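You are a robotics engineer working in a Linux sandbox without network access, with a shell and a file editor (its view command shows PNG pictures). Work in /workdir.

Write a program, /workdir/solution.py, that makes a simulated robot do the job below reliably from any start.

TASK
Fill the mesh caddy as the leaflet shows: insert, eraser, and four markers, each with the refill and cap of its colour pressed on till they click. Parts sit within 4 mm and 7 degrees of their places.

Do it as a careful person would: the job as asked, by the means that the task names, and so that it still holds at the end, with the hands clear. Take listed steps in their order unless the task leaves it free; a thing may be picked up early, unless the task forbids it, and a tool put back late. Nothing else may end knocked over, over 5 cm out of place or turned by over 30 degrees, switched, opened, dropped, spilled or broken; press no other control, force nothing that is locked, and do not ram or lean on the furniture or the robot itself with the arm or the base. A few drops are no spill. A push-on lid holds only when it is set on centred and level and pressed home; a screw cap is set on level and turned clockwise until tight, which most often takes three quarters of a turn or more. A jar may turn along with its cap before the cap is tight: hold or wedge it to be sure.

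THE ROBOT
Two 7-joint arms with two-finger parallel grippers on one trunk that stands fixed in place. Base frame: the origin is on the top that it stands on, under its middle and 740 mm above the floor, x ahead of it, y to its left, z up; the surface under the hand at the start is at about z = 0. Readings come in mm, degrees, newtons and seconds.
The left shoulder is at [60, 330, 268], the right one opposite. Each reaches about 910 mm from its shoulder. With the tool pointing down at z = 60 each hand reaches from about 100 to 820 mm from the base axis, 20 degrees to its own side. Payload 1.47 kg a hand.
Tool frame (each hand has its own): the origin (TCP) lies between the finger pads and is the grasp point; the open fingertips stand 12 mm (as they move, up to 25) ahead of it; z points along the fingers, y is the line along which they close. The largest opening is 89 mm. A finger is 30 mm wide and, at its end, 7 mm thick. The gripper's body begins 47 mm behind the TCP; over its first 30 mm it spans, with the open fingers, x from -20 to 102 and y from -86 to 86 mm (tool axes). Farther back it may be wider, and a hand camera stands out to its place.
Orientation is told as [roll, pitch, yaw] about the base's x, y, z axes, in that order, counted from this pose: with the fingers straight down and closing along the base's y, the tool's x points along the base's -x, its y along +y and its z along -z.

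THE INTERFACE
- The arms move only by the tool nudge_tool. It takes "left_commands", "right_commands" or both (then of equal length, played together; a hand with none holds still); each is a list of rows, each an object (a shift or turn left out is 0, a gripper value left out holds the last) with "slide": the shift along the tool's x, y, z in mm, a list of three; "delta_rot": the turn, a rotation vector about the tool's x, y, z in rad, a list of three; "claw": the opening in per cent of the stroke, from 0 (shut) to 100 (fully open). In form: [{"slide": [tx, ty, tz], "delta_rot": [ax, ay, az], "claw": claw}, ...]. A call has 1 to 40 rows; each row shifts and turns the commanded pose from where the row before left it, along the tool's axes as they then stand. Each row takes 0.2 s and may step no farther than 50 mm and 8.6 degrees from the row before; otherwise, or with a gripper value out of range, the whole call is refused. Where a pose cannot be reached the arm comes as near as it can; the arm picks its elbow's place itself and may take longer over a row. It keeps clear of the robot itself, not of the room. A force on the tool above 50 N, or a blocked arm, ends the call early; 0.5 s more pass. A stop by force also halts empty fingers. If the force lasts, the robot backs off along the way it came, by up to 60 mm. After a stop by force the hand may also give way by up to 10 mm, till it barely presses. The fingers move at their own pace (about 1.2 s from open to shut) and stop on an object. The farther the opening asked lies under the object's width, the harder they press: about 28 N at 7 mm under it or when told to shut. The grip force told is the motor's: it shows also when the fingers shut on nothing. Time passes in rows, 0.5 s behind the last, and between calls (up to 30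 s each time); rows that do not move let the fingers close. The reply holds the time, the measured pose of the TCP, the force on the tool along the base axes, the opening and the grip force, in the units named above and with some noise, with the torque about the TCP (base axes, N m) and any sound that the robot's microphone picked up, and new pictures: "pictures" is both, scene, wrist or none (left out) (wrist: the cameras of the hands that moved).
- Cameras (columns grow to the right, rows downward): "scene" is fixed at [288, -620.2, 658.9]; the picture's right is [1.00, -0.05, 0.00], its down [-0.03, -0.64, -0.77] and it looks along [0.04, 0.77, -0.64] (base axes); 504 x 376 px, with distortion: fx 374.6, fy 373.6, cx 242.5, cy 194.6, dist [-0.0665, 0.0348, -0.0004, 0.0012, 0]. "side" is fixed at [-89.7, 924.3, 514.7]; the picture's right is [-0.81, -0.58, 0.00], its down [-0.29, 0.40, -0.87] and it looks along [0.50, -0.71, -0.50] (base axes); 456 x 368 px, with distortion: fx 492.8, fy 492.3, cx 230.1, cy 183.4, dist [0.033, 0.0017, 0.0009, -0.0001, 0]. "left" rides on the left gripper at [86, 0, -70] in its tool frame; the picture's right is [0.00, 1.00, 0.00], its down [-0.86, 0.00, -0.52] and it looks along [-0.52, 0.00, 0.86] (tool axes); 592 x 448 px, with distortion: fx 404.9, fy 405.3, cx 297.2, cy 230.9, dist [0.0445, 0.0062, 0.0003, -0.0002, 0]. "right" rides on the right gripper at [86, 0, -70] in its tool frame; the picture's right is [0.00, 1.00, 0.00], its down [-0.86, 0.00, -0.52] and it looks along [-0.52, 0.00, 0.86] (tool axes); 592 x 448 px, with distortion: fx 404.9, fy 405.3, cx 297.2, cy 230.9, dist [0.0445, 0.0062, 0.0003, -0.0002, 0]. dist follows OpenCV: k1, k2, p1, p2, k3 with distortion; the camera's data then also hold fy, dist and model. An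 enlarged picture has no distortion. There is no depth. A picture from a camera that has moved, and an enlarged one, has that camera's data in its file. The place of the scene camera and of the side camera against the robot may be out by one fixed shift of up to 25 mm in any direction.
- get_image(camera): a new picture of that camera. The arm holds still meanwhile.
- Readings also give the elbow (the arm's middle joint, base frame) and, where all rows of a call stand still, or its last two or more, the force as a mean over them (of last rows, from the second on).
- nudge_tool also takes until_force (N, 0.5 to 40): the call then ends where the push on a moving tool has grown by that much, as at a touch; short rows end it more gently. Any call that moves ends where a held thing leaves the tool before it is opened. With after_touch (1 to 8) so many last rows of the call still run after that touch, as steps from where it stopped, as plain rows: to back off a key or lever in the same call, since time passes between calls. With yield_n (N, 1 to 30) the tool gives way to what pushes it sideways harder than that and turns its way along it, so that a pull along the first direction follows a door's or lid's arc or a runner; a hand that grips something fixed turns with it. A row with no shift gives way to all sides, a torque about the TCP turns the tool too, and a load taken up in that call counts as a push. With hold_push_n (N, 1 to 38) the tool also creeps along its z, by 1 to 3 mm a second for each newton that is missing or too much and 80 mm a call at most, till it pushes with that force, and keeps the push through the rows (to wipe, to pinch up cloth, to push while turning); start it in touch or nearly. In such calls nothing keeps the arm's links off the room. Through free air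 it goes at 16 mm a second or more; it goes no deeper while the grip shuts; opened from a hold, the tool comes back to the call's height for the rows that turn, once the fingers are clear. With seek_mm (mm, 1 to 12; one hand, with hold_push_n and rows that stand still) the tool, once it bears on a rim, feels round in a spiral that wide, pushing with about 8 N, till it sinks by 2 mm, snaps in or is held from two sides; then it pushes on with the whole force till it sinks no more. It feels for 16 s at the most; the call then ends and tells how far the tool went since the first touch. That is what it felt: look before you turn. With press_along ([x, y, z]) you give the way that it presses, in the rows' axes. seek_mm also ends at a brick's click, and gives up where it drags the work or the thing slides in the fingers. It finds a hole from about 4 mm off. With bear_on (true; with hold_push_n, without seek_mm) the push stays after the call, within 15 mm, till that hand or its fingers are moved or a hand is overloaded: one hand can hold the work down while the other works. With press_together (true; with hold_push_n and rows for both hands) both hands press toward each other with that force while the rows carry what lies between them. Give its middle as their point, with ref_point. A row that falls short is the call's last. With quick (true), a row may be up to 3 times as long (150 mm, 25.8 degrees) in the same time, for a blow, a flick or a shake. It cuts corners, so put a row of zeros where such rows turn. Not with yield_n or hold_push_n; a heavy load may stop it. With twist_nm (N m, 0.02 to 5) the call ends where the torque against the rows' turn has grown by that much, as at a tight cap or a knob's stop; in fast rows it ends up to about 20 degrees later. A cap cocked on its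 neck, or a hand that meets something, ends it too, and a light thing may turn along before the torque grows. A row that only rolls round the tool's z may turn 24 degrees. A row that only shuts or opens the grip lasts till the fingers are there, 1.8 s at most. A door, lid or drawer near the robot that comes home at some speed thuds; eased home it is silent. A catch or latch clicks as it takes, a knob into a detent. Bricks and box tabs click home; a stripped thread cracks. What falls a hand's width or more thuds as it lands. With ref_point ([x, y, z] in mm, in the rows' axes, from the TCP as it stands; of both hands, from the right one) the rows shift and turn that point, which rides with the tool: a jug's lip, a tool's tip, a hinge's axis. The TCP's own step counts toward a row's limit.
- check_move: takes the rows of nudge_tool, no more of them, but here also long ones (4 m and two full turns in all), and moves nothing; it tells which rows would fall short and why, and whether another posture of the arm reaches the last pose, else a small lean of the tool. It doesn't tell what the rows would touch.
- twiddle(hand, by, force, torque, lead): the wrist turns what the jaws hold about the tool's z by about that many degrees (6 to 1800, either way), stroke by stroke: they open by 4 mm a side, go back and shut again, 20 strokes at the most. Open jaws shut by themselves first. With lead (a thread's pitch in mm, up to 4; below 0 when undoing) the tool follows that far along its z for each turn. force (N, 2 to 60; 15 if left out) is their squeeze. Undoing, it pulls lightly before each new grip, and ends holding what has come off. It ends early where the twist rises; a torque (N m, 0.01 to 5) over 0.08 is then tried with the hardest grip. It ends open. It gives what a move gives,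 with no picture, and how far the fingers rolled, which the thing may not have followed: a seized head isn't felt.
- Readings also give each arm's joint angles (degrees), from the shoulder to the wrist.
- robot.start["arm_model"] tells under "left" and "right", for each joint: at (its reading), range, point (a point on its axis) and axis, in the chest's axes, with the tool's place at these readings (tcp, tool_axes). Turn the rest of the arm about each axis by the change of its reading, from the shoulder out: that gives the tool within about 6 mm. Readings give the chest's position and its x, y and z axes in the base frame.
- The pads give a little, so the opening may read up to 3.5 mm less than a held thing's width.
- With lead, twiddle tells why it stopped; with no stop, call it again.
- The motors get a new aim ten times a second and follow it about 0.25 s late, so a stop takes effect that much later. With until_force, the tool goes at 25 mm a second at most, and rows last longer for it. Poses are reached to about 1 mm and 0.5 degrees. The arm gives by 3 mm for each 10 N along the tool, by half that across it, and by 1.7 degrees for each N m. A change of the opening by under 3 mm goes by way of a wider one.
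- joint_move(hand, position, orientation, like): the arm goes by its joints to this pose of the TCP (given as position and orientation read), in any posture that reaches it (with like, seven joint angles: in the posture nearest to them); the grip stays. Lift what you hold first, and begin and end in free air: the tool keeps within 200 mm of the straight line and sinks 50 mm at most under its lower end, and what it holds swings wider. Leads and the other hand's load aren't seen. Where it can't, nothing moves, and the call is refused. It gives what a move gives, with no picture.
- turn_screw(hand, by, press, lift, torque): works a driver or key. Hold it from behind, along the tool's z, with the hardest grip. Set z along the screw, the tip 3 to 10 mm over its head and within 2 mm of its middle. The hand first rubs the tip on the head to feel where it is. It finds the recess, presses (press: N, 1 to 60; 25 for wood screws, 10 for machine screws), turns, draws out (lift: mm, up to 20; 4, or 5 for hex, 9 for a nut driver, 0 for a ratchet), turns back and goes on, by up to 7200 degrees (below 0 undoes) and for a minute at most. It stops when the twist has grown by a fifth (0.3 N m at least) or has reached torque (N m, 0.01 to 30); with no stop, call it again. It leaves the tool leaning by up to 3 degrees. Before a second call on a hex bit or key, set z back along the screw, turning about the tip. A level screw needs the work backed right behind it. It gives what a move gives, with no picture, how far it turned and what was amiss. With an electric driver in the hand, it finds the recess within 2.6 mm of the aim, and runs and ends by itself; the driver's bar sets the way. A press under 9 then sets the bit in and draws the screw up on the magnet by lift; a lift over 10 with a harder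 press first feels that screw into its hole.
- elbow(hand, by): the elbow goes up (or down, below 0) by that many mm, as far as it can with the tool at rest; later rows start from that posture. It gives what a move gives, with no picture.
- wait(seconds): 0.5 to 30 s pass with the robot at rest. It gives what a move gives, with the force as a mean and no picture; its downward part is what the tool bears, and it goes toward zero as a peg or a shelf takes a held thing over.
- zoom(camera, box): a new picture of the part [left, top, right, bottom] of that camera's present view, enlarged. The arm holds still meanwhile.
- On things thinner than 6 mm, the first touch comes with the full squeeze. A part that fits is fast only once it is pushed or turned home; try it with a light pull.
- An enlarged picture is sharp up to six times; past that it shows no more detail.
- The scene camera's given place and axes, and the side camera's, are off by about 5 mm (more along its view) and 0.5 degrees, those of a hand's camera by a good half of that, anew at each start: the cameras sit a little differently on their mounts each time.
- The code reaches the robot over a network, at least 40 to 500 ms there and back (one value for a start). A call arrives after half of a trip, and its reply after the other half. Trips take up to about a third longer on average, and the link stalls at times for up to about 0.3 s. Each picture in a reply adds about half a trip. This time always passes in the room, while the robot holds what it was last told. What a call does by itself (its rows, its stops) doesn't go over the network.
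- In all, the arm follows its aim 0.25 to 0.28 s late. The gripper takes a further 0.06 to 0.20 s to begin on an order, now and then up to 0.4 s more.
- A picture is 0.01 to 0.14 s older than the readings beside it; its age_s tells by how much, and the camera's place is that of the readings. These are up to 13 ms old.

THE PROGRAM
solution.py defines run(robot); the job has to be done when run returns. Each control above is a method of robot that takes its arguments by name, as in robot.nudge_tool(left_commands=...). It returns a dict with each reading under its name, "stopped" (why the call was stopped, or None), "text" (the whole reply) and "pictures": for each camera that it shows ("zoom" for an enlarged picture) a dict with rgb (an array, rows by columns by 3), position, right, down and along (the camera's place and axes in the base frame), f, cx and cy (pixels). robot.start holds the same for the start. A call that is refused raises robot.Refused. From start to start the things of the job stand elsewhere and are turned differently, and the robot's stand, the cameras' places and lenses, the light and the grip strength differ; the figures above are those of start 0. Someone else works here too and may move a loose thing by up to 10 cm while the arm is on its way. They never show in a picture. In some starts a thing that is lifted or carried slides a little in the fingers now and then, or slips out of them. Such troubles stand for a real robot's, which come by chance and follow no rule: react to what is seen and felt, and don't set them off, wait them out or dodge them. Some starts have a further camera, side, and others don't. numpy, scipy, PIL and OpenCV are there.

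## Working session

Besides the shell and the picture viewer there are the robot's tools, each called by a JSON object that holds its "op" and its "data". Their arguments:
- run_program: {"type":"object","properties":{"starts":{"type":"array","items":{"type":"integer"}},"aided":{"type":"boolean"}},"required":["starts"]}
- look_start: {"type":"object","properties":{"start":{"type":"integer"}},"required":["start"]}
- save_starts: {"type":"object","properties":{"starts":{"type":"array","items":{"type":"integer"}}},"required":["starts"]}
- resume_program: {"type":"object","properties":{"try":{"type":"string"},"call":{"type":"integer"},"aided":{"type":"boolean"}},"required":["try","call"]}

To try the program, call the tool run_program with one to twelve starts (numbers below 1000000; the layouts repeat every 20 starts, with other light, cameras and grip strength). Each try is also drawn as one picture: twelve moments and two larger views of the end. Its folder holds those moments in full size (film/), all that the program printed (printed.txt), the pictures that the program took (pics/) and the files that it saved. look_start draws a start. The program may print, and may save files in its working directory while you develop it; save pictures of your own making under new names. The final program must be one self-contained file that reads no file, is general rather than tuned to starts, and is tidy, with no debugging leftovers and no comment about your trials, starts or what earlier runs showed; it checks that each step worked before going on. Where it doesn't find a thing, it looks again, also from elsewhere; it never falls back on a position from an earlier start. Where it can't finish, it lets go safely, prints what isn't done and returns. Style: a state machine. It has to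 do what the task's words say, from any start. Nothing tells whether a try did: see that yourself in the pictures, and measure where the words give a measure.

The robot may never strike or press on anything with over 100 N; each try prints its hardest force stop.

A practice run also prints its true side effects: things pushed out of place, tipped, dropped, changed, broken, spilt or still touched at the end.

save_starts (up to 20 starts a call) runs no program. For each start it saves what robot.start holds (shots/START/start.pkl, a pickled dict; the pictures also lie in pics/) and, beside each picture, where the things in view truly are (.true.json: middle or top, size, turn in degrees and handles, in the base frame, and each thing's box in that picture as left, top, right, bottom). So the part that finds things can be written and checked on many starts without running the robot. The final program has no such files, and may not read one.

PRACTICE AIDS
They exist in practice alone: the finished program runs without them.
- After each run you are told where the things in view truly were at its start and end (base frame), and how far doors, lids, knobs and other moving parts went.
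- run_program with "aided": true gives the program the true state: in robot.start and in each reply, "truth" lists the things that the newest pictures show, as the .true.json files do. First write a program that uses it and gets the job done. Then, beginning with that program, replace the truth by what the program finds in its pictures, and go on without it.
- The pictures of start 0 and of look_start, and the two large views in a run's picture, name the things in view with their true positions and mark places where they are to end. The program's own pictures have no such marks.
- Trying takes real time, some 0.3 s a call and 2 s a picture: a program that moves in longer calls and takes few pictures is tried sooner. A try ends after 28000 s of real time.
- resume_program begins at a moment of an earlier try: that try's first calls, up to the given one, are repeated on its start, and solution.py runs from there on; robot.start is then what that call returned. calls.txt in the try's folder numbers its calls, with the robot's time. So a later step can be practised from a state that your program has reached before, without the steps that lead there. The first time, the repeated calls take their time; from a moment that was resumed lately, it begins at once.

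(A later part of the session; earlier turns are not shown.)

View /workdir/v/a.png

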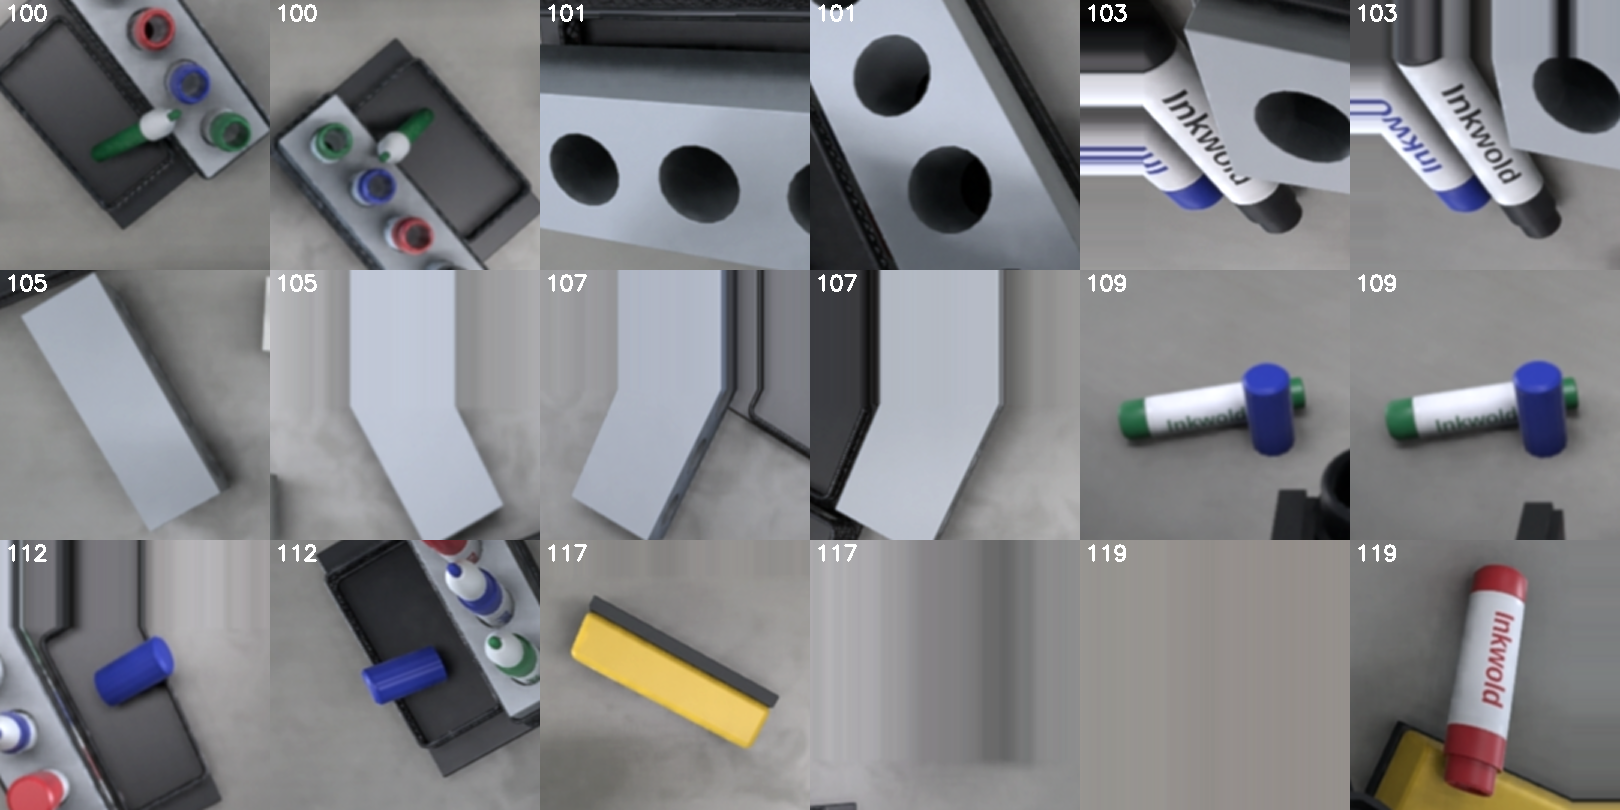

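```bash
cd /workdir && ls && cat build.sh && wc -l src/*.py
```

```text
__pycache__
an_moves.py
build.sh
cal1.py
cal_right0.npy
check.py
data.py
dev.py
dims.py
dry.py
dry2.py
ed.py
endcheck.py
explore_base.py
good_026.py
kin0.py
lib0.py
m1.py
m2.py
mkresume.py
mock.py
mont.py
mounts.pkl
pics
probe_base.py
rect.py
remix.py
rep.py
runs
shots
show.py
solution.py
src
start0
summ.py
t1.py
t10.py
t11.py
t12.py
t13.py
t14.py
t15.py
t16.py
t17.py
t18.py
t2.py
t3.py
t4.py
t5.py
t6.py
t7.py
t8.py
t9.py
v
#!/bin/sh
cd /workdir; cat src/p1_geometry.py src/p2_vision.py src/p3_motion.py src/p4_desk.py src/p5_job.py "$@" > solution.py; python3 -m py_compile solution.py
  245 src/p1_geometry.py
  388 src/p2_vision.py
  379 src/p3_motion.py
  281 src/p4_desk.py
  500 src/p5_job.py
   26 src/x_collect.py
   20 src/x_drop.py
   93 src/x_log.py
   10 src/x_probe.py
   31 src/x_snap.py
 1973 total
```

```bash
cd /workdir && cat src/p1_geometry.py
```

```text
"""Fill the mesh caddy as its leaflet shows: insert, barrels, refills, caps, eraser.

The parts are found with the hand cameras by fitting their known shapes to the
pictures. Every grasp and placing is picked from many candidates with a
collision model of the desk. A state machine works through the leaflet's steps
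and checks each of them. Lengths are in mm, angles in degrees, and a pose is a
4 x 4 matrix in the base frame.
"""
from collections import namedtuple
from contextlib import suppress
from itertools import product

import cv2
import numpy as np
from scipy.spatial.transform import Rotation

# ------------------------------------------------------------------ geometry

X, Y, Z = np.eye(3)
inverse = np.linalg.inv


def unit(vectors):
    return vectors / np.maximum(np.linalg.norm(vectors, axis=-1, keepdims=True), 1e-9)


def frame(position=(0, 0, 0), rotation=np.eye(3)):
    pose = np.eye(4)
    pose[:3, :3], pose[:3, 3] = rotation, position
    return pose


def turn(axis, degrees):
    return frame(rotation=cv2.Rodrigues(np.radians(degrees) * np.asarray(axis, float))[0])


def twist(step):
    """The pose made of a shift (first three) and a rotation vector (last three)."""
    return frame(step[:3]) @ turn(step[3:], 1)


def untwist(pose):
    return np.r_[pose[:3, 3], Rotation.from_matrix(pose[:3, :3]).as_rotvec(degrees=True)]


def from_axes(position, *axes):
    return frame(position, Rotation.from_matrix(np.transpose(axes)).as_matrix())


def along(position, axis, side):
    """A pose with its z on `axis` and its x as near to `side` as can be."""
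    y = unit(np.cross(axis, side))
    return from_axes(position, np.cross(y, axis), y, axis)


def apply(pose, points):
    """Carry points (n, 3) by a pose, or by each of a stack of poses."""
    return points @ np.swapaxes(pose[..., :3, :3], -1, -2) + pose[..., None, :3, 3]


def heading(degrees):
    return np.array([np.cos(np.radians(degrees)), np.sin(np.radians(degrees)), 0])


# -------------------------------------------------------------------- shapes

class Piece:
    """A convex prism with rounded corners; `profile` lists (height, inset) from below."""

    def __init__(self, length, width, radius, profile, tinted=True, at=(0, 0)):
        self.tinted, self.radius = tinted, radius
        self.low, self.high = profile[0][0], profile[-1][0]
        self.centre = np.array([*at, (self.low + self.high) / 2])
        self.core = np.array([length / 2 - radius, width / 2 - radius])
        angles = np.radians(np.arange(3.75, 360, 7.5))
        rim = np.c_[np.cos(angles), np.sin(angles)]
        self.vertices = np.vstack([
            np.c_[at + np.sign(rim) * self.core + rim * (radius - inset), np.full(len(rim), z)]
            for z, inset in profile])

    def distance(self, points):
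        offset = np.abs(points - self.centre)
        x, y = offset[..., 0] - self.core[0], offset[..., 1] - self.core[1]
        flat = (np.hypot(np.maximum(x, 0), np.maximum(y, 0))
                + np.minimum(np.maximum(x, y), 0) - self.radius)
        z = offset[..., 2] - (self.high - self.low) / 2
        return (np.hypot(np.maximum(flat, 0), np.maximum(z, 0))
                + np.minimum(np.maximum(flat, z), 0))

    def entry(self, origin, rays):
        """How far each ray runs before it meets the piece; infinite where it misses."""
        origin, rays = origin - self.centre, rays + 1e-9
        half = np.r_[self.core + self.radius, (self.high - self.low) / 2]
        near = ((-np.sign(rays) * half - origin) / rays).max(-1)
        far = ((np.sign(rays) * half - origin) / rays).min(-1)
        if not self.core.any():
            pace = np.sum(rays[:, :2] ** 2, -1)
            middle = -rays[:, :2] @ origin[:2] / pace
            square = middle ** 2 - (origin[:2] @ origin[:2] - self.radius ** 2) / pace
            chord = np.sign(square) * np.sqrt(np.abs(square))
            near, far = np.maximum(near, middle - chord), np.minimum(far, middle + chord)
        return np.where((near <= far) & (far > 0), near, np.inf)


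def drum(radius, profile, tinted=True, at=(0, 0)):
    return Piece(2 * radius, 2 * radius, radius, profile, tinted, at)


def block(length, width, low, high, radius=0.1, tinted=True, at=(0, 0)):
    return Piece(length, width, radius, [(low, 0), (high, 0)], tinted, at)


def basket(length, width, rim, y):
    """A mesh wall under a round wire."""
    return Piece(length, width, 6.5, [(3, 1.5), (rim - 1.5, 0), (rim - 0.4, 0.4), (rim, 1.5)], at=(0, y))


# The leaflet's colours from left to right, seen from the tray, and the holes for them.
COLOURS = ('black', 'red', 'blue', 'green')
HOLE_PITCH = 36
HOLES = HOLE_PITCH * np.array([-1.5, -0.5, 0.5, 1.5])
CADDY_FLOOR, CADDY_RIM, TRAY_RIM = 4, 44.4, 18.4
COMPARTMENT_Y, TRAY_Y = 32.4, -29.5
INSERT_HEIGHT, ERASER_HEIGHT, CAP_HEIGHT = 52, 32, 45
BARREL_SHOULDER, BARREL_LENGTH, REFILL_COLLAR = 85.3, 95.2, 66.2
RACK_FLOOR, RACK_HEIGHT, RACK_PITCH = 4, 36, 42

# Each shape stands on z = 0. Its tinted pieces have the colour by which it is seen.
SHAPES = {
    'caddy': [block(160, 123, 1, 3),
              basket(159, 55, CADDY_RIM, COMPARTMENT_Y), basket(121.6, 62, TRAY_RIM, TRAY_Y)],
    'insert': [block(150, 46, 0, INSERT_HEIGHT - 0.01, tinted=False)]
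    + [drum(11.6, [(INSERT_HEIGHT, 0)], at=(x, 0)) for x in HOLES],
    'eraser': [block(108, 48, 0, 9.9, 2, tinted=False),
               Piece(110, 50, 3.6, [(9.9, 0), (28.6, 0), (30.4, 0.8), (31.2, 2.5), (ERASER_HEIGHT, 8)])],
    'barrel': [drum(10.25, [(0, 4.3), (1.3, 1.3), (4.3, 0), (14.2, 0)]),
               drum(10.25, [(14.2, 0), (73.3, 0)], tinted=False),
               drum(10.25, [(73.3, 0), (BARREL_SHOULDER, 0)]),
               drum(8.5, [(BARREL_SHOULDER, 0), (94.6, 0), (BARREL_LENGTH, 0.6)])],
    'refill': [drum(5.9, [(0, 1.8), (1.8, 0), (REFILL_COLLAR, 0)]),
               drum(8.3, [(REFILL_COLLAR, 0), (76, 0), (85.7, 5.3)], tinted=False),
               drum(2.5, [(85.7, 0), (91, 0), (93.5, 1)])],
    'cap': [drum(11.15, [(0, 0), (43, 0), (CAP_HEIGHT, 2)])],
    'rack': [block(170, 44, 0, RACK_HEIGHT - 0.01, tinted=False),
             block(170, 44, RACK_HEIGHT, RACK_HEIGHT)],
    'leaflet': [block(420, 300, -100, -0.01, tinted=False, at=(0, 150)),
                block(420, 300, 0, 0, at=(0, 150))],
}
ROUND = ('barrel', 'refill', 'cap')


class Thing:
    """A shape with a colour and, once it has been seen, a pose."""

    def __init__(self, kind, colour=None, pose=None, pieces=None):
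        self.kind, self.colour, self.pose = kind, colour, pose
        self.pieces = pieces or SHAPES[kind]
        self.name = f'{colour} {kind}' if kind in ROUND else kind
        self.vertices = np.vstack([piece.vertices for piece in self.pieces])
        low, high = self.vertices.min(0), self.vertices.max(0)
        self.middle, self.size = (low + high) / 2, high - low

    def at(self, pose):
        return Thing(self.kind, self.colour, pose, self.pieces)

    def point(self, *local):
        return apply(self.pose, np.array([local], float))[0]

    @property
    def centre(self):
        return self.point(*self.middle)

    @property
    def axis(self):
        return self.pose[:3, 2]

    @property
    def upright(self):
        return self.axis[2] > 0.9

    def distance(self, points):
        local = (points - self.pose[:3, 3]) @ self.pose[:3, :3]
        return np.min([piece.distance(local) for piece in self.pieces], axis=0)

    def spheres(self, pose):
        """Rows of (x, y, z, radius) that fill the shape at that pose."""
        radius = self.size.min() / 2 if self.kind in ROUND else 10
        reach = np.maximum(self.size / 2 - radius, 0)
        ticks = [np.linspace(-r, r, int(np.ceil(r / radius)) + 1) for r in reach]
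        grid = np.stack(np.meshgrid(*ticks), -1).reshape(-1, 3) + self.middle
        return np.c_[apply(pose, grid), np.full(len(grid), radius)]


def clearance(things, centres, radii, far=60):
    """The least gap between spheres (..., n, 3) and the things, up to `far`."""
    gaps = np.full(centres.shape[:-1], float(far))
    radii = np.broadcast_to(radii, gaps.shape)
    for thing in things:
        reach = np.linalg.norm(thing.size) / 2 + far + radii
        near = np.einsum('...i,...i', *2 * [centres - thing.centre]) < reach ** 2
        if near.any():
            gaps[near] = np.minimum(gaps[near], thing.distance(centres[near]) - radii[near])
    return gaps.min(-1)


# ------------------------------------------------------------------- gripper

FULL_OPENING, PAD_HALF_WIDTH, BODY_SPHERES = 88.8, 15, 12
TOOL_DOWN = np.diag([-1., 1, -1, 1])
CAMERA_ON_TOOL = from_axes([86.3, 0, -70], Y, [-0.856, 0, -0.517], [-0.517, 0, 0.856])


def fingertip(opening):
    """How far the fingertips stand ahead of the TCP: they swing on a linkage."""
    return np.sqrt(55 ** 2 - (opening / 2 - 8.5) ** 2) - 29.7


def gripper_spheres(opening):
    """Rows of (x, y, z, radius) in the tool frame: both fingers, then body and camera."""
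    tip, inner = fingertip(opening), opening / 2
    pivot = np.array([0, inner + 11.5, tip - 46, 8])
    knuckle = np.array([0, np.interp(opening, [21, 50, 89], [53, 64, 78]),
                        np.interp(opening, [21, 50, 89], [-45, -51, -65]), 9])
    finger = [(x, inner + 3.75, tip - 3.75 - back, 3.75)
              for x in np.linspace(-11.5, 11.5, 5) for back in (0, 7, 14, 22, 31)]
    finger += [(x, inner + 8, tip - back, 5.5) for x in (-3, 3) for back in (13.5, 22, 30, 38)]
    finger += [pivot + [x, 0, 0, 0] for x in (-7, 7)]
    finger += list(np.linspace(pivot, knuckle, 5)[1:]) + [(knuckle + [0, 50, -80, 9]) / 2]
    finger = np.array(finger)
    body = [(0, y, z, 30) for y in (-25, 0, 25) for z in (-73, -100, -128)]
    body += [(-35, 0, -110, 26), (62, 0, -120, 16), (96, 0, -86, 29)]
    return np.vstack([finger, finger * [1, -1, 1, 1], body])


def fingers(tool, opening):
    """The two fingers with a rim around them, as they hide things from a camera."""
    tip, inner = fingertip(opening), opening / 2
    pieces = [piece for side in (-1, 1) for piece in (
        block(35, 11, tip - 60, tip + 2.5, at=(0, side * (inner + 4.5))),
        block(22, 12, tip - 60, tip - 6, at=(0, side * (inner + 12))))]
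    return Thing('fingers', 'black', tool, pieces)


class Trouble(Exception):
    """A step did not go as planned."""
```

```bash
cd /workdir && cat src/p2_vision.py
```

```text
# -------------------------------------------------------------------- vision

TINTED = 0.35
# The parts of an outline that have to lie on edges in a picture.
LOST, FOUND, SURE = 0.45, 0.6, 0.8
# The part of an outline that has to be in sight to judge a thing by it.
SEEN = 0.4
# How far a fit may move a thing along and about the axes.
ON_DESK = np.array([30, 30, 0.01, 0.01, 0.01, 30])
NEARLY_STILL = np.array([2, 2, 0.01, 0.01, 0.01, 2])
SEATED = np.array([2, 2, 0.01, 0.01, 0.01, 0.2])
LYING_STILL = np.array([4, 4, 1, 0.01, 0.01, 4])
JUST_SEATED = np.array([2, 2, 2, 2, 2, 1])
GRIPPED = np.array([0.15, 0.15, 0.15, 0.15, 0.15, 0.01])
SLIDING = np.array([3, 0.3, 3, 0.3, 3, 0.01])
FIXED = np.full(6, 0.01)
MOUNT_SPREAD = np.array([3, 3, 6, 0.35, 0.35, 0.35])
# Further starts for a fit, which may otherwise cling to a false edge close by.
AROUND = [frame(3 * heading(yaw)) for yaw in range(0, 360, 45)]

Outline = namedtuple('Outline', 'points normals signs share')
Match = namedtuple('Match', 'support share')


def tint(rgb, colour):
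    """How strongly pixels show a colour: about 0 for the desk, over TINTED for a part."""
    red, green, blue = np.moveaxis(rgb, -1, 0)
    high, low = np.maximum(np.maximum(red, green), blue), np.minimum(np.minimum(red, green), blue)
    if colour == 'black':
        return -0.8 * np.log(high + 0.03) - 1.5 * np.maximum((high - low) / (high + 0.2) - 0.1, 0)
    if colour == 'white':
        return 1.6 * np.log(low + 0.03)
    lead = {'red': 1.4 * (red - np.maximum(green, blue)),
            'green': 2 * np.minimum(green - red, 2 * (green - blue)),
            'blue': 1.4 * (blue - np.maximum(red, green)),
            'yellow': np.minimum(red, green) - blue}
    return np.maximum(lead[colour], 0) / (high + 0.1)


def sample(image, pixels):
    pixels = pixels.astype(np.float32)
    return cv2.remap(image, pixels[..., 0], pixels[..., 1], cv2.INTER_LINEAR,
                     borderMode=cv2.BORDER_REPLICATE)


class View:
    """A picture of a hand's camera, without distortion and with the desk's grey as 1."""

    def __init__(self, picture, hand):
        self.hand = hand
        self.reported = from_axes(*(picture[key] for key in ('position', 'right', 'down', 'along')))
        self.tool = self.reported @ inverse(CAMERA_ON_TOOL)
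        self.fingers = fingers(self.tool, hand.opening)
        self.load = hand.load and hand.load.at(self.tool @ hand.hold)
        self.focal, self.centre = picture['f'], np.array([picture['cx'], picture['cy']])
        rgb = picture['rgb'].astype(np.float32)
        self.size = np.array(rgb.shape[1::-1])
        some = rgb[::4, ::4].reshape(-1, 3)
        greys = some[(np.ptp(some, axis=1) < 0.3 * some.max(1)) & (some.max(1) > 70)]
        grey = np.median(greys, 0) if len(greys) else np.full(3, 130, np.float32)
        self.rgb = cv2.GaussianBlur(rgb / grey, (0, 0), 0.7)
        self.tints = {}

    @property
    def pose(self):
        return self.reported @ self.hand.mount

    def project(self, points):
        pose = self.pose
        local = (points - pose[:3, 3]) @ pose[:3, :3]
        return self.centre + self.focal * local[..., :2] / np.maximum(local[..., 2:], 1)

    def rays(self, pixels):
        local = np.c_[(pixels - self.centre) / self.focal, np.ones(len(pixels))]
        return unit(local) @ self.pose[:3, :3].T

    def contains(self, pixels, border=0):
        return np.all((pixels >= border) & (pixels <= self.size - 1 - border), -1)

    def tint(self, colour):
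        if colour not in self.tints:
            self.tints[colour] = tint(self.rgb, colour)
        return self.tints[colour]

    def cast(self, pixels, things):
        """The pieces of the things and the hand, and how far each pixel's ray runs to each."""
        origin, rays = self.pose[:3, 3], self.rays(pixels)
        pieces, depths = [], []
        for thing in filter(None, dict.fromkeys([*things, self.fingers, self.load])):
            offset = thing.centre - origin
            if offset @ offset - np.max(rays @ offset, initial=0) ** 2 < thing.size @ thing.size / 4:
                turned = thing.pose[:3, :3]
                for piece in thing.pieces:
                    pieces.append((thing, piece))
                    depths.append(piece.entry((origin - thing.pose[:3, 3]) @ turned, rays @ turned))
        return pieces, np.reshape(depths, (len(pieces), len(pixels)))

    def rim(self, thing, piece):
        """Points on the contour of a piece, in its own frame, and its normals in the picture."""
        pixels = self.project(apply(thing.pose, piece.vertices))
        hull = cv2.convexHull(pixels.astype(np.float32), returnPoints=False)[:, 0]
        hull = np.r_[hull, hull[0]]
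        sides = np.diff(pixels[hull], axis=0)
        arc = np.r_[0, np.cumsum(np.linalg.norm(sides, axis=1))]
        marks = np.linspace(0, arc[-1], int(np.clip(arc[-1] / 3, 16, 200)), endpoint=False)
        points = np.transpose([np.interp(marks, arc, column) for column in piece.vertices[hull].T])
        tangents = unit(sides[np.minimum(np.searchsorted(arc, marks, 'right'), len(sides)) - 1])
        return points, tangents[:, ::-1] * [1, -1]

    def outline(self, thing, others):
        """Where the thing's colour ends in this view, as far as that can be seen."""
        rims = [self.rim(thing, piece) for piece in thing.pieces]
        points, normals = (np.vstack(part) for part in zip(*rims))
        owners = np.repeat(np.arange(len(rims)), [len(rim[0]) for rim in rims])
        tinted = np.array([piece.tinted for piece in thing.pieces])[owners]
        world = apply(thing.pose, points)
        pixels, ranges = self.project(world), np.linalg.norm(world - self.pose[:3, 3], axis=1)
        pieces, depths = self.cast(np.vstack([pixels - 1.5 * normals, pixels + 3 * normals]),
                                   [thing, *others])
        own = np.array([owner is thing for owner, _ in pieces] + [False])
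        alike = np.array([piece.tinted and owner.colour == thing.colour
                          for owner, piece in pieces] + [False])
        inside, outside = np.split(np.vstack([depths, np.full(2 * len(points), 1e6)]), 2, axis=1)
        if not own.any():
            return Outline(points[:0], normals[:0], owners[:0], 0)
        each = np.arange(len(points))
        surface = np.minimum(inside[owners, each], ranges + 3)
        inside[owners, each] = outside[owners, each] = np.inf
        beside = np.where(own[:, None], outside, np.inf).argmin(0)
        beside_alike = alike[beside] & np.isfinite(outside[beside, each])
        edge = (inside[own].min(0) >= surface - 0.001) & (tinted != beside_alike)
        seen = (edge & self.contains(pixels, 4) & (inside[~own].min(0) >= surface - 1)
                & (outside[~own].min(0) >= ranges - 3) & (tinted != alike[outside.argmin(0)]))
        return Outline(points[seen], normals[seen], np.where(tinted, 1, -1)[seen],
                       seen.sum() / max(edge.sum(), 1))

    def edges(self, thing, outline, reach):
        """Look along the outline's normals for the edge: its pixels, and where there is one."""
        steps = np.arange(-reach - 3, reach + 4)
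        pixels = self.project(apply(thing.pose, outline.points))
        outward = outline.normals * outline.signs[:, None]
        profiles = sample(self.rgb, pixels[:, None] + steps[:, None] * outward[:, None])
        tints = tint(profiles, thing.colour)
        slopes = np.linalg.norm(profiles[:, 2:] - profiles[:, :-2], axis=-1)[:, 1:-1]
        falls = (tints[:, :-6] - tints[:, 6:] > 0.15) | (tints[:, 1:-5] - tints[:, 5:-1] > 0.15)
        before, here, after = slopes[:, :-2], slopes[:, 1:-1], slopes[:, 2:]
        faintest = 0 if thing.kind == 'insert' else 0.15      # light falls on the walls of its holes
        peaks = falls & (tints[:, 1:-5] > faintest) & (here >= before) & (here > after)
        strength = peaks * np.sqrt(here) / (1 + (steps[3:-3] / reach) ** 2)
        best = np.arange(len(pixels)), strength.argmax(1)
        bend = np.minimum(before[best] - 2 * here[best] + after[best], -1e-6)
        offsets = steps[3:-3][best[1]] + np.clip((before - after)[best] / (2 * bend), -1, 1)
        return pixels + offsets[:, None] * outward, peaks[best]

    def match(self, thing, others, allowed=1.8):
        """The part of the visible outline that lies on edges, and the part that is visible."""
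        outline = self.outline(thing, others)
        if len(outline.points) < 10:
            return Match(0, 0)
        pixels, found = self.edges(thing, outline, int(allowed) + 1)
        misses = np.linalg.norm(pixels - self.project(apply(thing.pose, outline.points)), axis=1)
        return Match(np.mean(found * np.exp(-(misses / allowed) ** 4)), outline.share)

    def reaches(self, thing, doubt):
        """How many pixels to search in each round of a fit that starts `doubt` mm off."""
        scale = self.focal / np.linalg.norm(thing.centre - self.pose[:3, 3])
        return np.geomspace(max(doubt * scale, 4), 3, 4).round().astype(int).tolist() + [3]


def levers(points, pulls, pose):
    """How shifts along and turns about the axes of a pose move points along `pulls`."""
    return np.c_[pulls @ pose[:3, :3], np.radians(np.cross(points - pose[:3, 3], pulls)) @ pose[:3, :3]]


def fit(things, views, others, reaches, spread=ON_DESK, pivot=None, hand=None):
    """Move the things until their outlines lie on the edges that the views show.

    `spread` tells how far they may move along and about the axes of the base,
    or those of `pivot`. With `hand`, the mount of its camera is fitted too.
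    """
    spreads = np.r_[np.tile(spread, len(things)), MOUNT_SPREAD if hand else FIXED]
    moved = np.r_[np.zeros(6 * len(things)), untwist(hand.mount) if hand else np.zeros(6)]
    for reach in reaches:
        pivots = [frame(thing.centre) if pivot is None else pivot for thing in things]
        rows, misses, weights = [np.zeros((0, len(spreads)))], [[]], [[]]
        for view in views:
            for number, thing in enumerate(things):
                outline = view.outline(thing, [t for t in (*things, *others) if t is not thing])
                if len(outline.points) < 10:
                    continue
                pixels, found = view.edges(thing, outline, reach)
                world, normals = apply(thing.pose, outline.points[found]), outline.normals[found]
                here = view.project(world)
                pulls = np.transpose([np.sum((view.project(world + 0.01 * axis) - here) * normals, 1)
                                      for axis in np.eye(3)]) / 0.01
                row = np.zeros((len(world), len(spreads)))
                row[:, 6 * number:6 * number + 6] = levers(world, pulls, pivots[number])
                if view.hand is hand:
                    row[:, -6:] = -levers(world, pulls, view.pose)
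                rows.append(row)
                misses.append(np.sum((pixels[found] - here) * normals, 1))
                weights.append(np.full(len(world), min(60 / len(found), 2)))
        rows, misses, weights = np.vstack(rows), np.concatenate(misses), np.concatenate(weights)
        step = np.zeros(len(spreads))
        for scale in np.geomspace(reach, max(0.15 * reach, 0.6), 5):
            weighted = rows.T * weights / (1 + ((misses - rows @ step) / scale) ** 2) ** 2
            step = np.linalg.solve(weighted @ rows + np.diag(spreads ** -2.),
                                   weighted @ misses - moved / spreads ** 2)
        moved += step
        for thing, about, part in zip(things, pivots, step.reshape(-1, 6)):
            thing.pose = about @ twist(part) @ inverse(about) @ thing.pose
        if hand:
            hand.mount = hand.mount @ twist(step[-6:])


def resting_poses(thing):
    """The ways in which a loose thing can rest on the desk, all over the origin."""
    if thing.kind not in ROUND:
        return np.array([turn(Z, yaw) for yaw in range(0, 360 if thing.kind == 'caddy' else 180, 6)])
    slope = 1.7 if thing.kind == 'refill' else 0
    lying = frame([0, 0, thing.pieces[0].radius]) @ turn(Y, 90 - slope)
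    upright = frame([0, 0, RACK_FLOOR if thing.kind == 'refill' else 0])
    return np.array([upright] + [turn(Z, yaw) @ lying for yaw in range(0, 360, 8)])


def likeness(view, thing, poses):
    """A quick score for many poses: the colour within the tinted pieces, less that around them."""
    inner, outer = [], []
    for piece in thing.pieces:
        if piece.tinted:
            probes = piece.vertices[::6]
            if piece.core.any():
                corners = piece.vertices[6::12].reshape(-1, 4, 3)[[0, -1]]
                probes = np.linspace(corners, np.roll(corners, 1, 1), 8)[:-1].reshape(-1, 3)
                probes = np.unique(probes, axis=0)
            spokes = probes - piece.centre
            inner.append(probes - 0.3 * np.clip(spokes, -14, 14) - 0.03 * spokes)
            outer.append(probes + 5 * unit(spokes * [1, 1, 0.5]) + 0.05 * spokes)
    colour = np.clip(view.tint(thing.colour), -TINTED, 1.5 * TINTED)
    pixels = [view.project(apply(poses, np.vstack(points))) for points in (inner, outer)]
    contrast = sample(colour, pixels[0]) - 0.7 * sample(colour, pixels[1])
    return np.mean(contrast * view.contains(pixels[1]), 1)


def patches(view, colour, others):
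    """The middles and areas of the patches of a colour that no known thing accounts for.

    Shadows may join patches, so their strongest parts are listed as well.
    """
    tints = view.tint(colour).copy()
    rows, columns = np.nonzero(tints > TINTED)
    depths = view.cast(np.c_[columns, rows], [other for other in others if other.kind != 'rack'])[1]
    tints[rows, columns] *= np.isinf(depths).all(0)
    found = np.zeros((0, 3))
    for level in np.multiply(TINTED, [1, 1.5, 2]):
        _, _, boxes, middles = cv2.connectedComponentsWithStats((tints > level).astype(np.uint8))
        new = np.all(np.linalg.norm(middles[1:, None] - found[:, :2], axis=-1) > 4, 1)
        found = np.vstack([found, np.c_[middles, boxes[:, cv2.CC_STAT_AREA]][1:][new]])
    return found[:, :2], found[:, 2]


def patch_poses(view, thing, others):
    """For each patch of the thing's colour, the poses that put a tinted piece on it."""
    middles, areas = patches(view, thing.colour, others)
    rests, origin = resting_poses(thing), view.pose[:3, 3]
    tinted = [piece for piece in thing.pieces if piece.tinted]
    anchors = np.array([piece.centre for piece in tinted])
    if thing.kind == 'caddy':
        anchors = np.mgrid[-20:21:10, -20:21:10, 12:13].reshape(3, -1).T
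    anchors = apply(rests, anchors)
    sizes = np.sort([np.ptp(piece.vertices, axis=0) for piece in tinted])
    for area, ray in zip(areas, view.rays(middles)):
        extent = np.sqrt(area) * origin[2] / max(-ray[2], 0.01) / view.focal
        if 0.4 * sizes[:, 1].min() < extent < 1.8 * sizes.max() and ray[2] < -0.25:
            spots = origin + ray * (anchors[..., 2:] - origin[2]) / ray[2]
            poses = np.repeat(rests, anchors.shape[1], 0)
            poses[:, :3, 3] += (spots - anchors).reshape(-1, 3)
            yield poses


def distinct(thing, poses, scores, count, apart=None):
    """The numbers of the best poses that differ from each other."""
    apart = apart or 0.2 * thing.size.max()
    corners = np.array([[0, 0, 0], thing.size / 2 * (Z if thing.kind in ROUND else X)])
    marks = apply(poses, corners + thing.middle)
    left, chosen = np.argsort(-scores), []
    while len(left) and len(chosen) < count:
        chosen.append(left[0])
        left = left[np.linalg.norm(marks[left] - marks[left[0]], axis=-1).max(1) > apart]
    return chosen


def confirm(thing, view, others, doubt):
    """Fit a copy of the thing to one view, allowing for the camera's error; return it and its match."""
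    trial = thing.at(thing.pose)
    if len(view.outline(trial, others).points) < 10:
        return trial, Match(0, 0)
    depth = 0.3 if view.hand.calibrated else 4
    spread = np.array([doubt, doubt, depth, 0.01, 0.01, doubt])
    fit([trial], [view], others, view.reaches(trial, doubt), spread)
    match = view.match(trial, others)
    ray = trial.centre - view.pose[:3, 3]
    trial.pose = frame(ray * (thing.centre - trial.centre)[2] / ray[2]) @ trial.pose
    return trial, match


def follow(thing, view, others):
    """Like confirm, but a poor match is tried again from other poses near by."""
    tries = [confirm(thing, view, others, 10)]
    if tries[0][1].share > SEEN and tries[0][1].support < SURE:
        poses = poses_around(thing, 15, 3, 15, 3)
        tries += [confirm(thing.at(poses[i]), view, others, 4)
                  for i in distinct(thing, poses, likeness(view, thing, poses), 2, 5)]
    return max(tries, key=lambda result: result[1].support * min(result[1].share, tries[0][1].share))


def find(thing, views, others, hints=(), company=()):
    """The thing's pose and how well the views bear it out, from 0 to 1.

    `hints` are poses to try first; `company` are things, posed in the thing's
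    frame, that go with it.
    """
    def around(pose):
        rack = [Thing('rack', pose=pose @ frame(-RACK_FLOOR * Z))]
        return [*others, *(other.at(pose @ other.pose) for other in company),
                *(rack if thing.kind == 'refill' and pose[2, 2] > 0.9 else [])]

    def weigh(leads):
        best, doubt = (None, 0), min(6 + 0.04 * thing.size.max(), 14)
        for rank, (_, view, pose) in enumerate(sorted(leads, key=lambda lead: -lead[0])):
            if rank >= (20 if best[1] > FOUND else 50):
                break
            trial, match = confirm(thing.at(pose), view, around(pose), doubt)
            if match.support > max(best[1] - 0.1, 0.4) and not overlaps(trial, others):
                supports, shares = np.transpose([
                    match if other is view else confirm(trial, other, around(trial.pose), doubt)[1]
                    for other in views])
                quality = supports @ shares / max(shares.sum(), 0.8 if thing.kind == 'cap' else 0.5)
                best = (trial.pose, quality) if quality > best[1] else best
        return best

    best = (None, 0)
    if len(hints):
        scores = np.array([likeness(view, thing, hints) for view in views])
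        total = scores.sum(0)
        best = weigh([(total[i], view, hints[i]) for i in distinct(thing, hints, total, 5)
                      for view, score in zip(views, scores[:, i]) if score])
    if best[1] < FOUND and thing.colour != 'white':
        leads = []
        for view in views:
            for poses in patch_poses(view, thing, others):
                scores = likeness(view, thing, poses)
                leads += [(scores[i], view, poses[i]) for i in {0, *distinct(thing, poses, scores, 4)}]
        best = weigh(leads)
    return best


def overlaps(thing, others):
    return any(other.distance(thing.centre) < 5 for other in others)


def leaflet_poses():
    """Where a leaflet may lean at the back of the desk, facing the robot."""
    return np.array([frame([x, y, 6]) @ turn(Z, yaw) @ turn(X, 60) for x in range(420, 640, 8)
                     for y in range(-320, 321, 16) for yaw in range(-104, -75, 4)])


def rack_poses(refill):
    """Where the rack may be, given one refill that stands in it."""
    return np.array([frame(refill.centre * [1, 1, 0]) @ turn(Z, yaw) @ frame(slot * RACK_PITCH * X)
                     for slot in (0.5, 1.5) for yaw in range(0, 360, 3)])


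def slot_poses(rack):
    return np.array([rack.pose @ frame([slot * RACK_PITCH, 0, RACK_FLOOR])
                     for slot in (-1.5, -0.5, 0.5, 1.5)])


def poses_around(thing, reach, step, swing, swing_step):
    """The thing's pose, shifted over the desk and turned about its middle."""
    shifts = np.mgrid[-reach:reach + 1:step, -reach:reach + 1:step, :1].reshape(3, -1).T
    turned = [frame(thing.centre) @ turn(Z, yaw) @ frame(-thing.centre) @ thing.pose
              for yaw in range(-swing, swing + 1, swing_step)]
    poses = np.repeat(turned, len(shifts), 0)
    poses[:, :3, 3] += np.tile(shifts, (len(turned), 1))
    return poses
```

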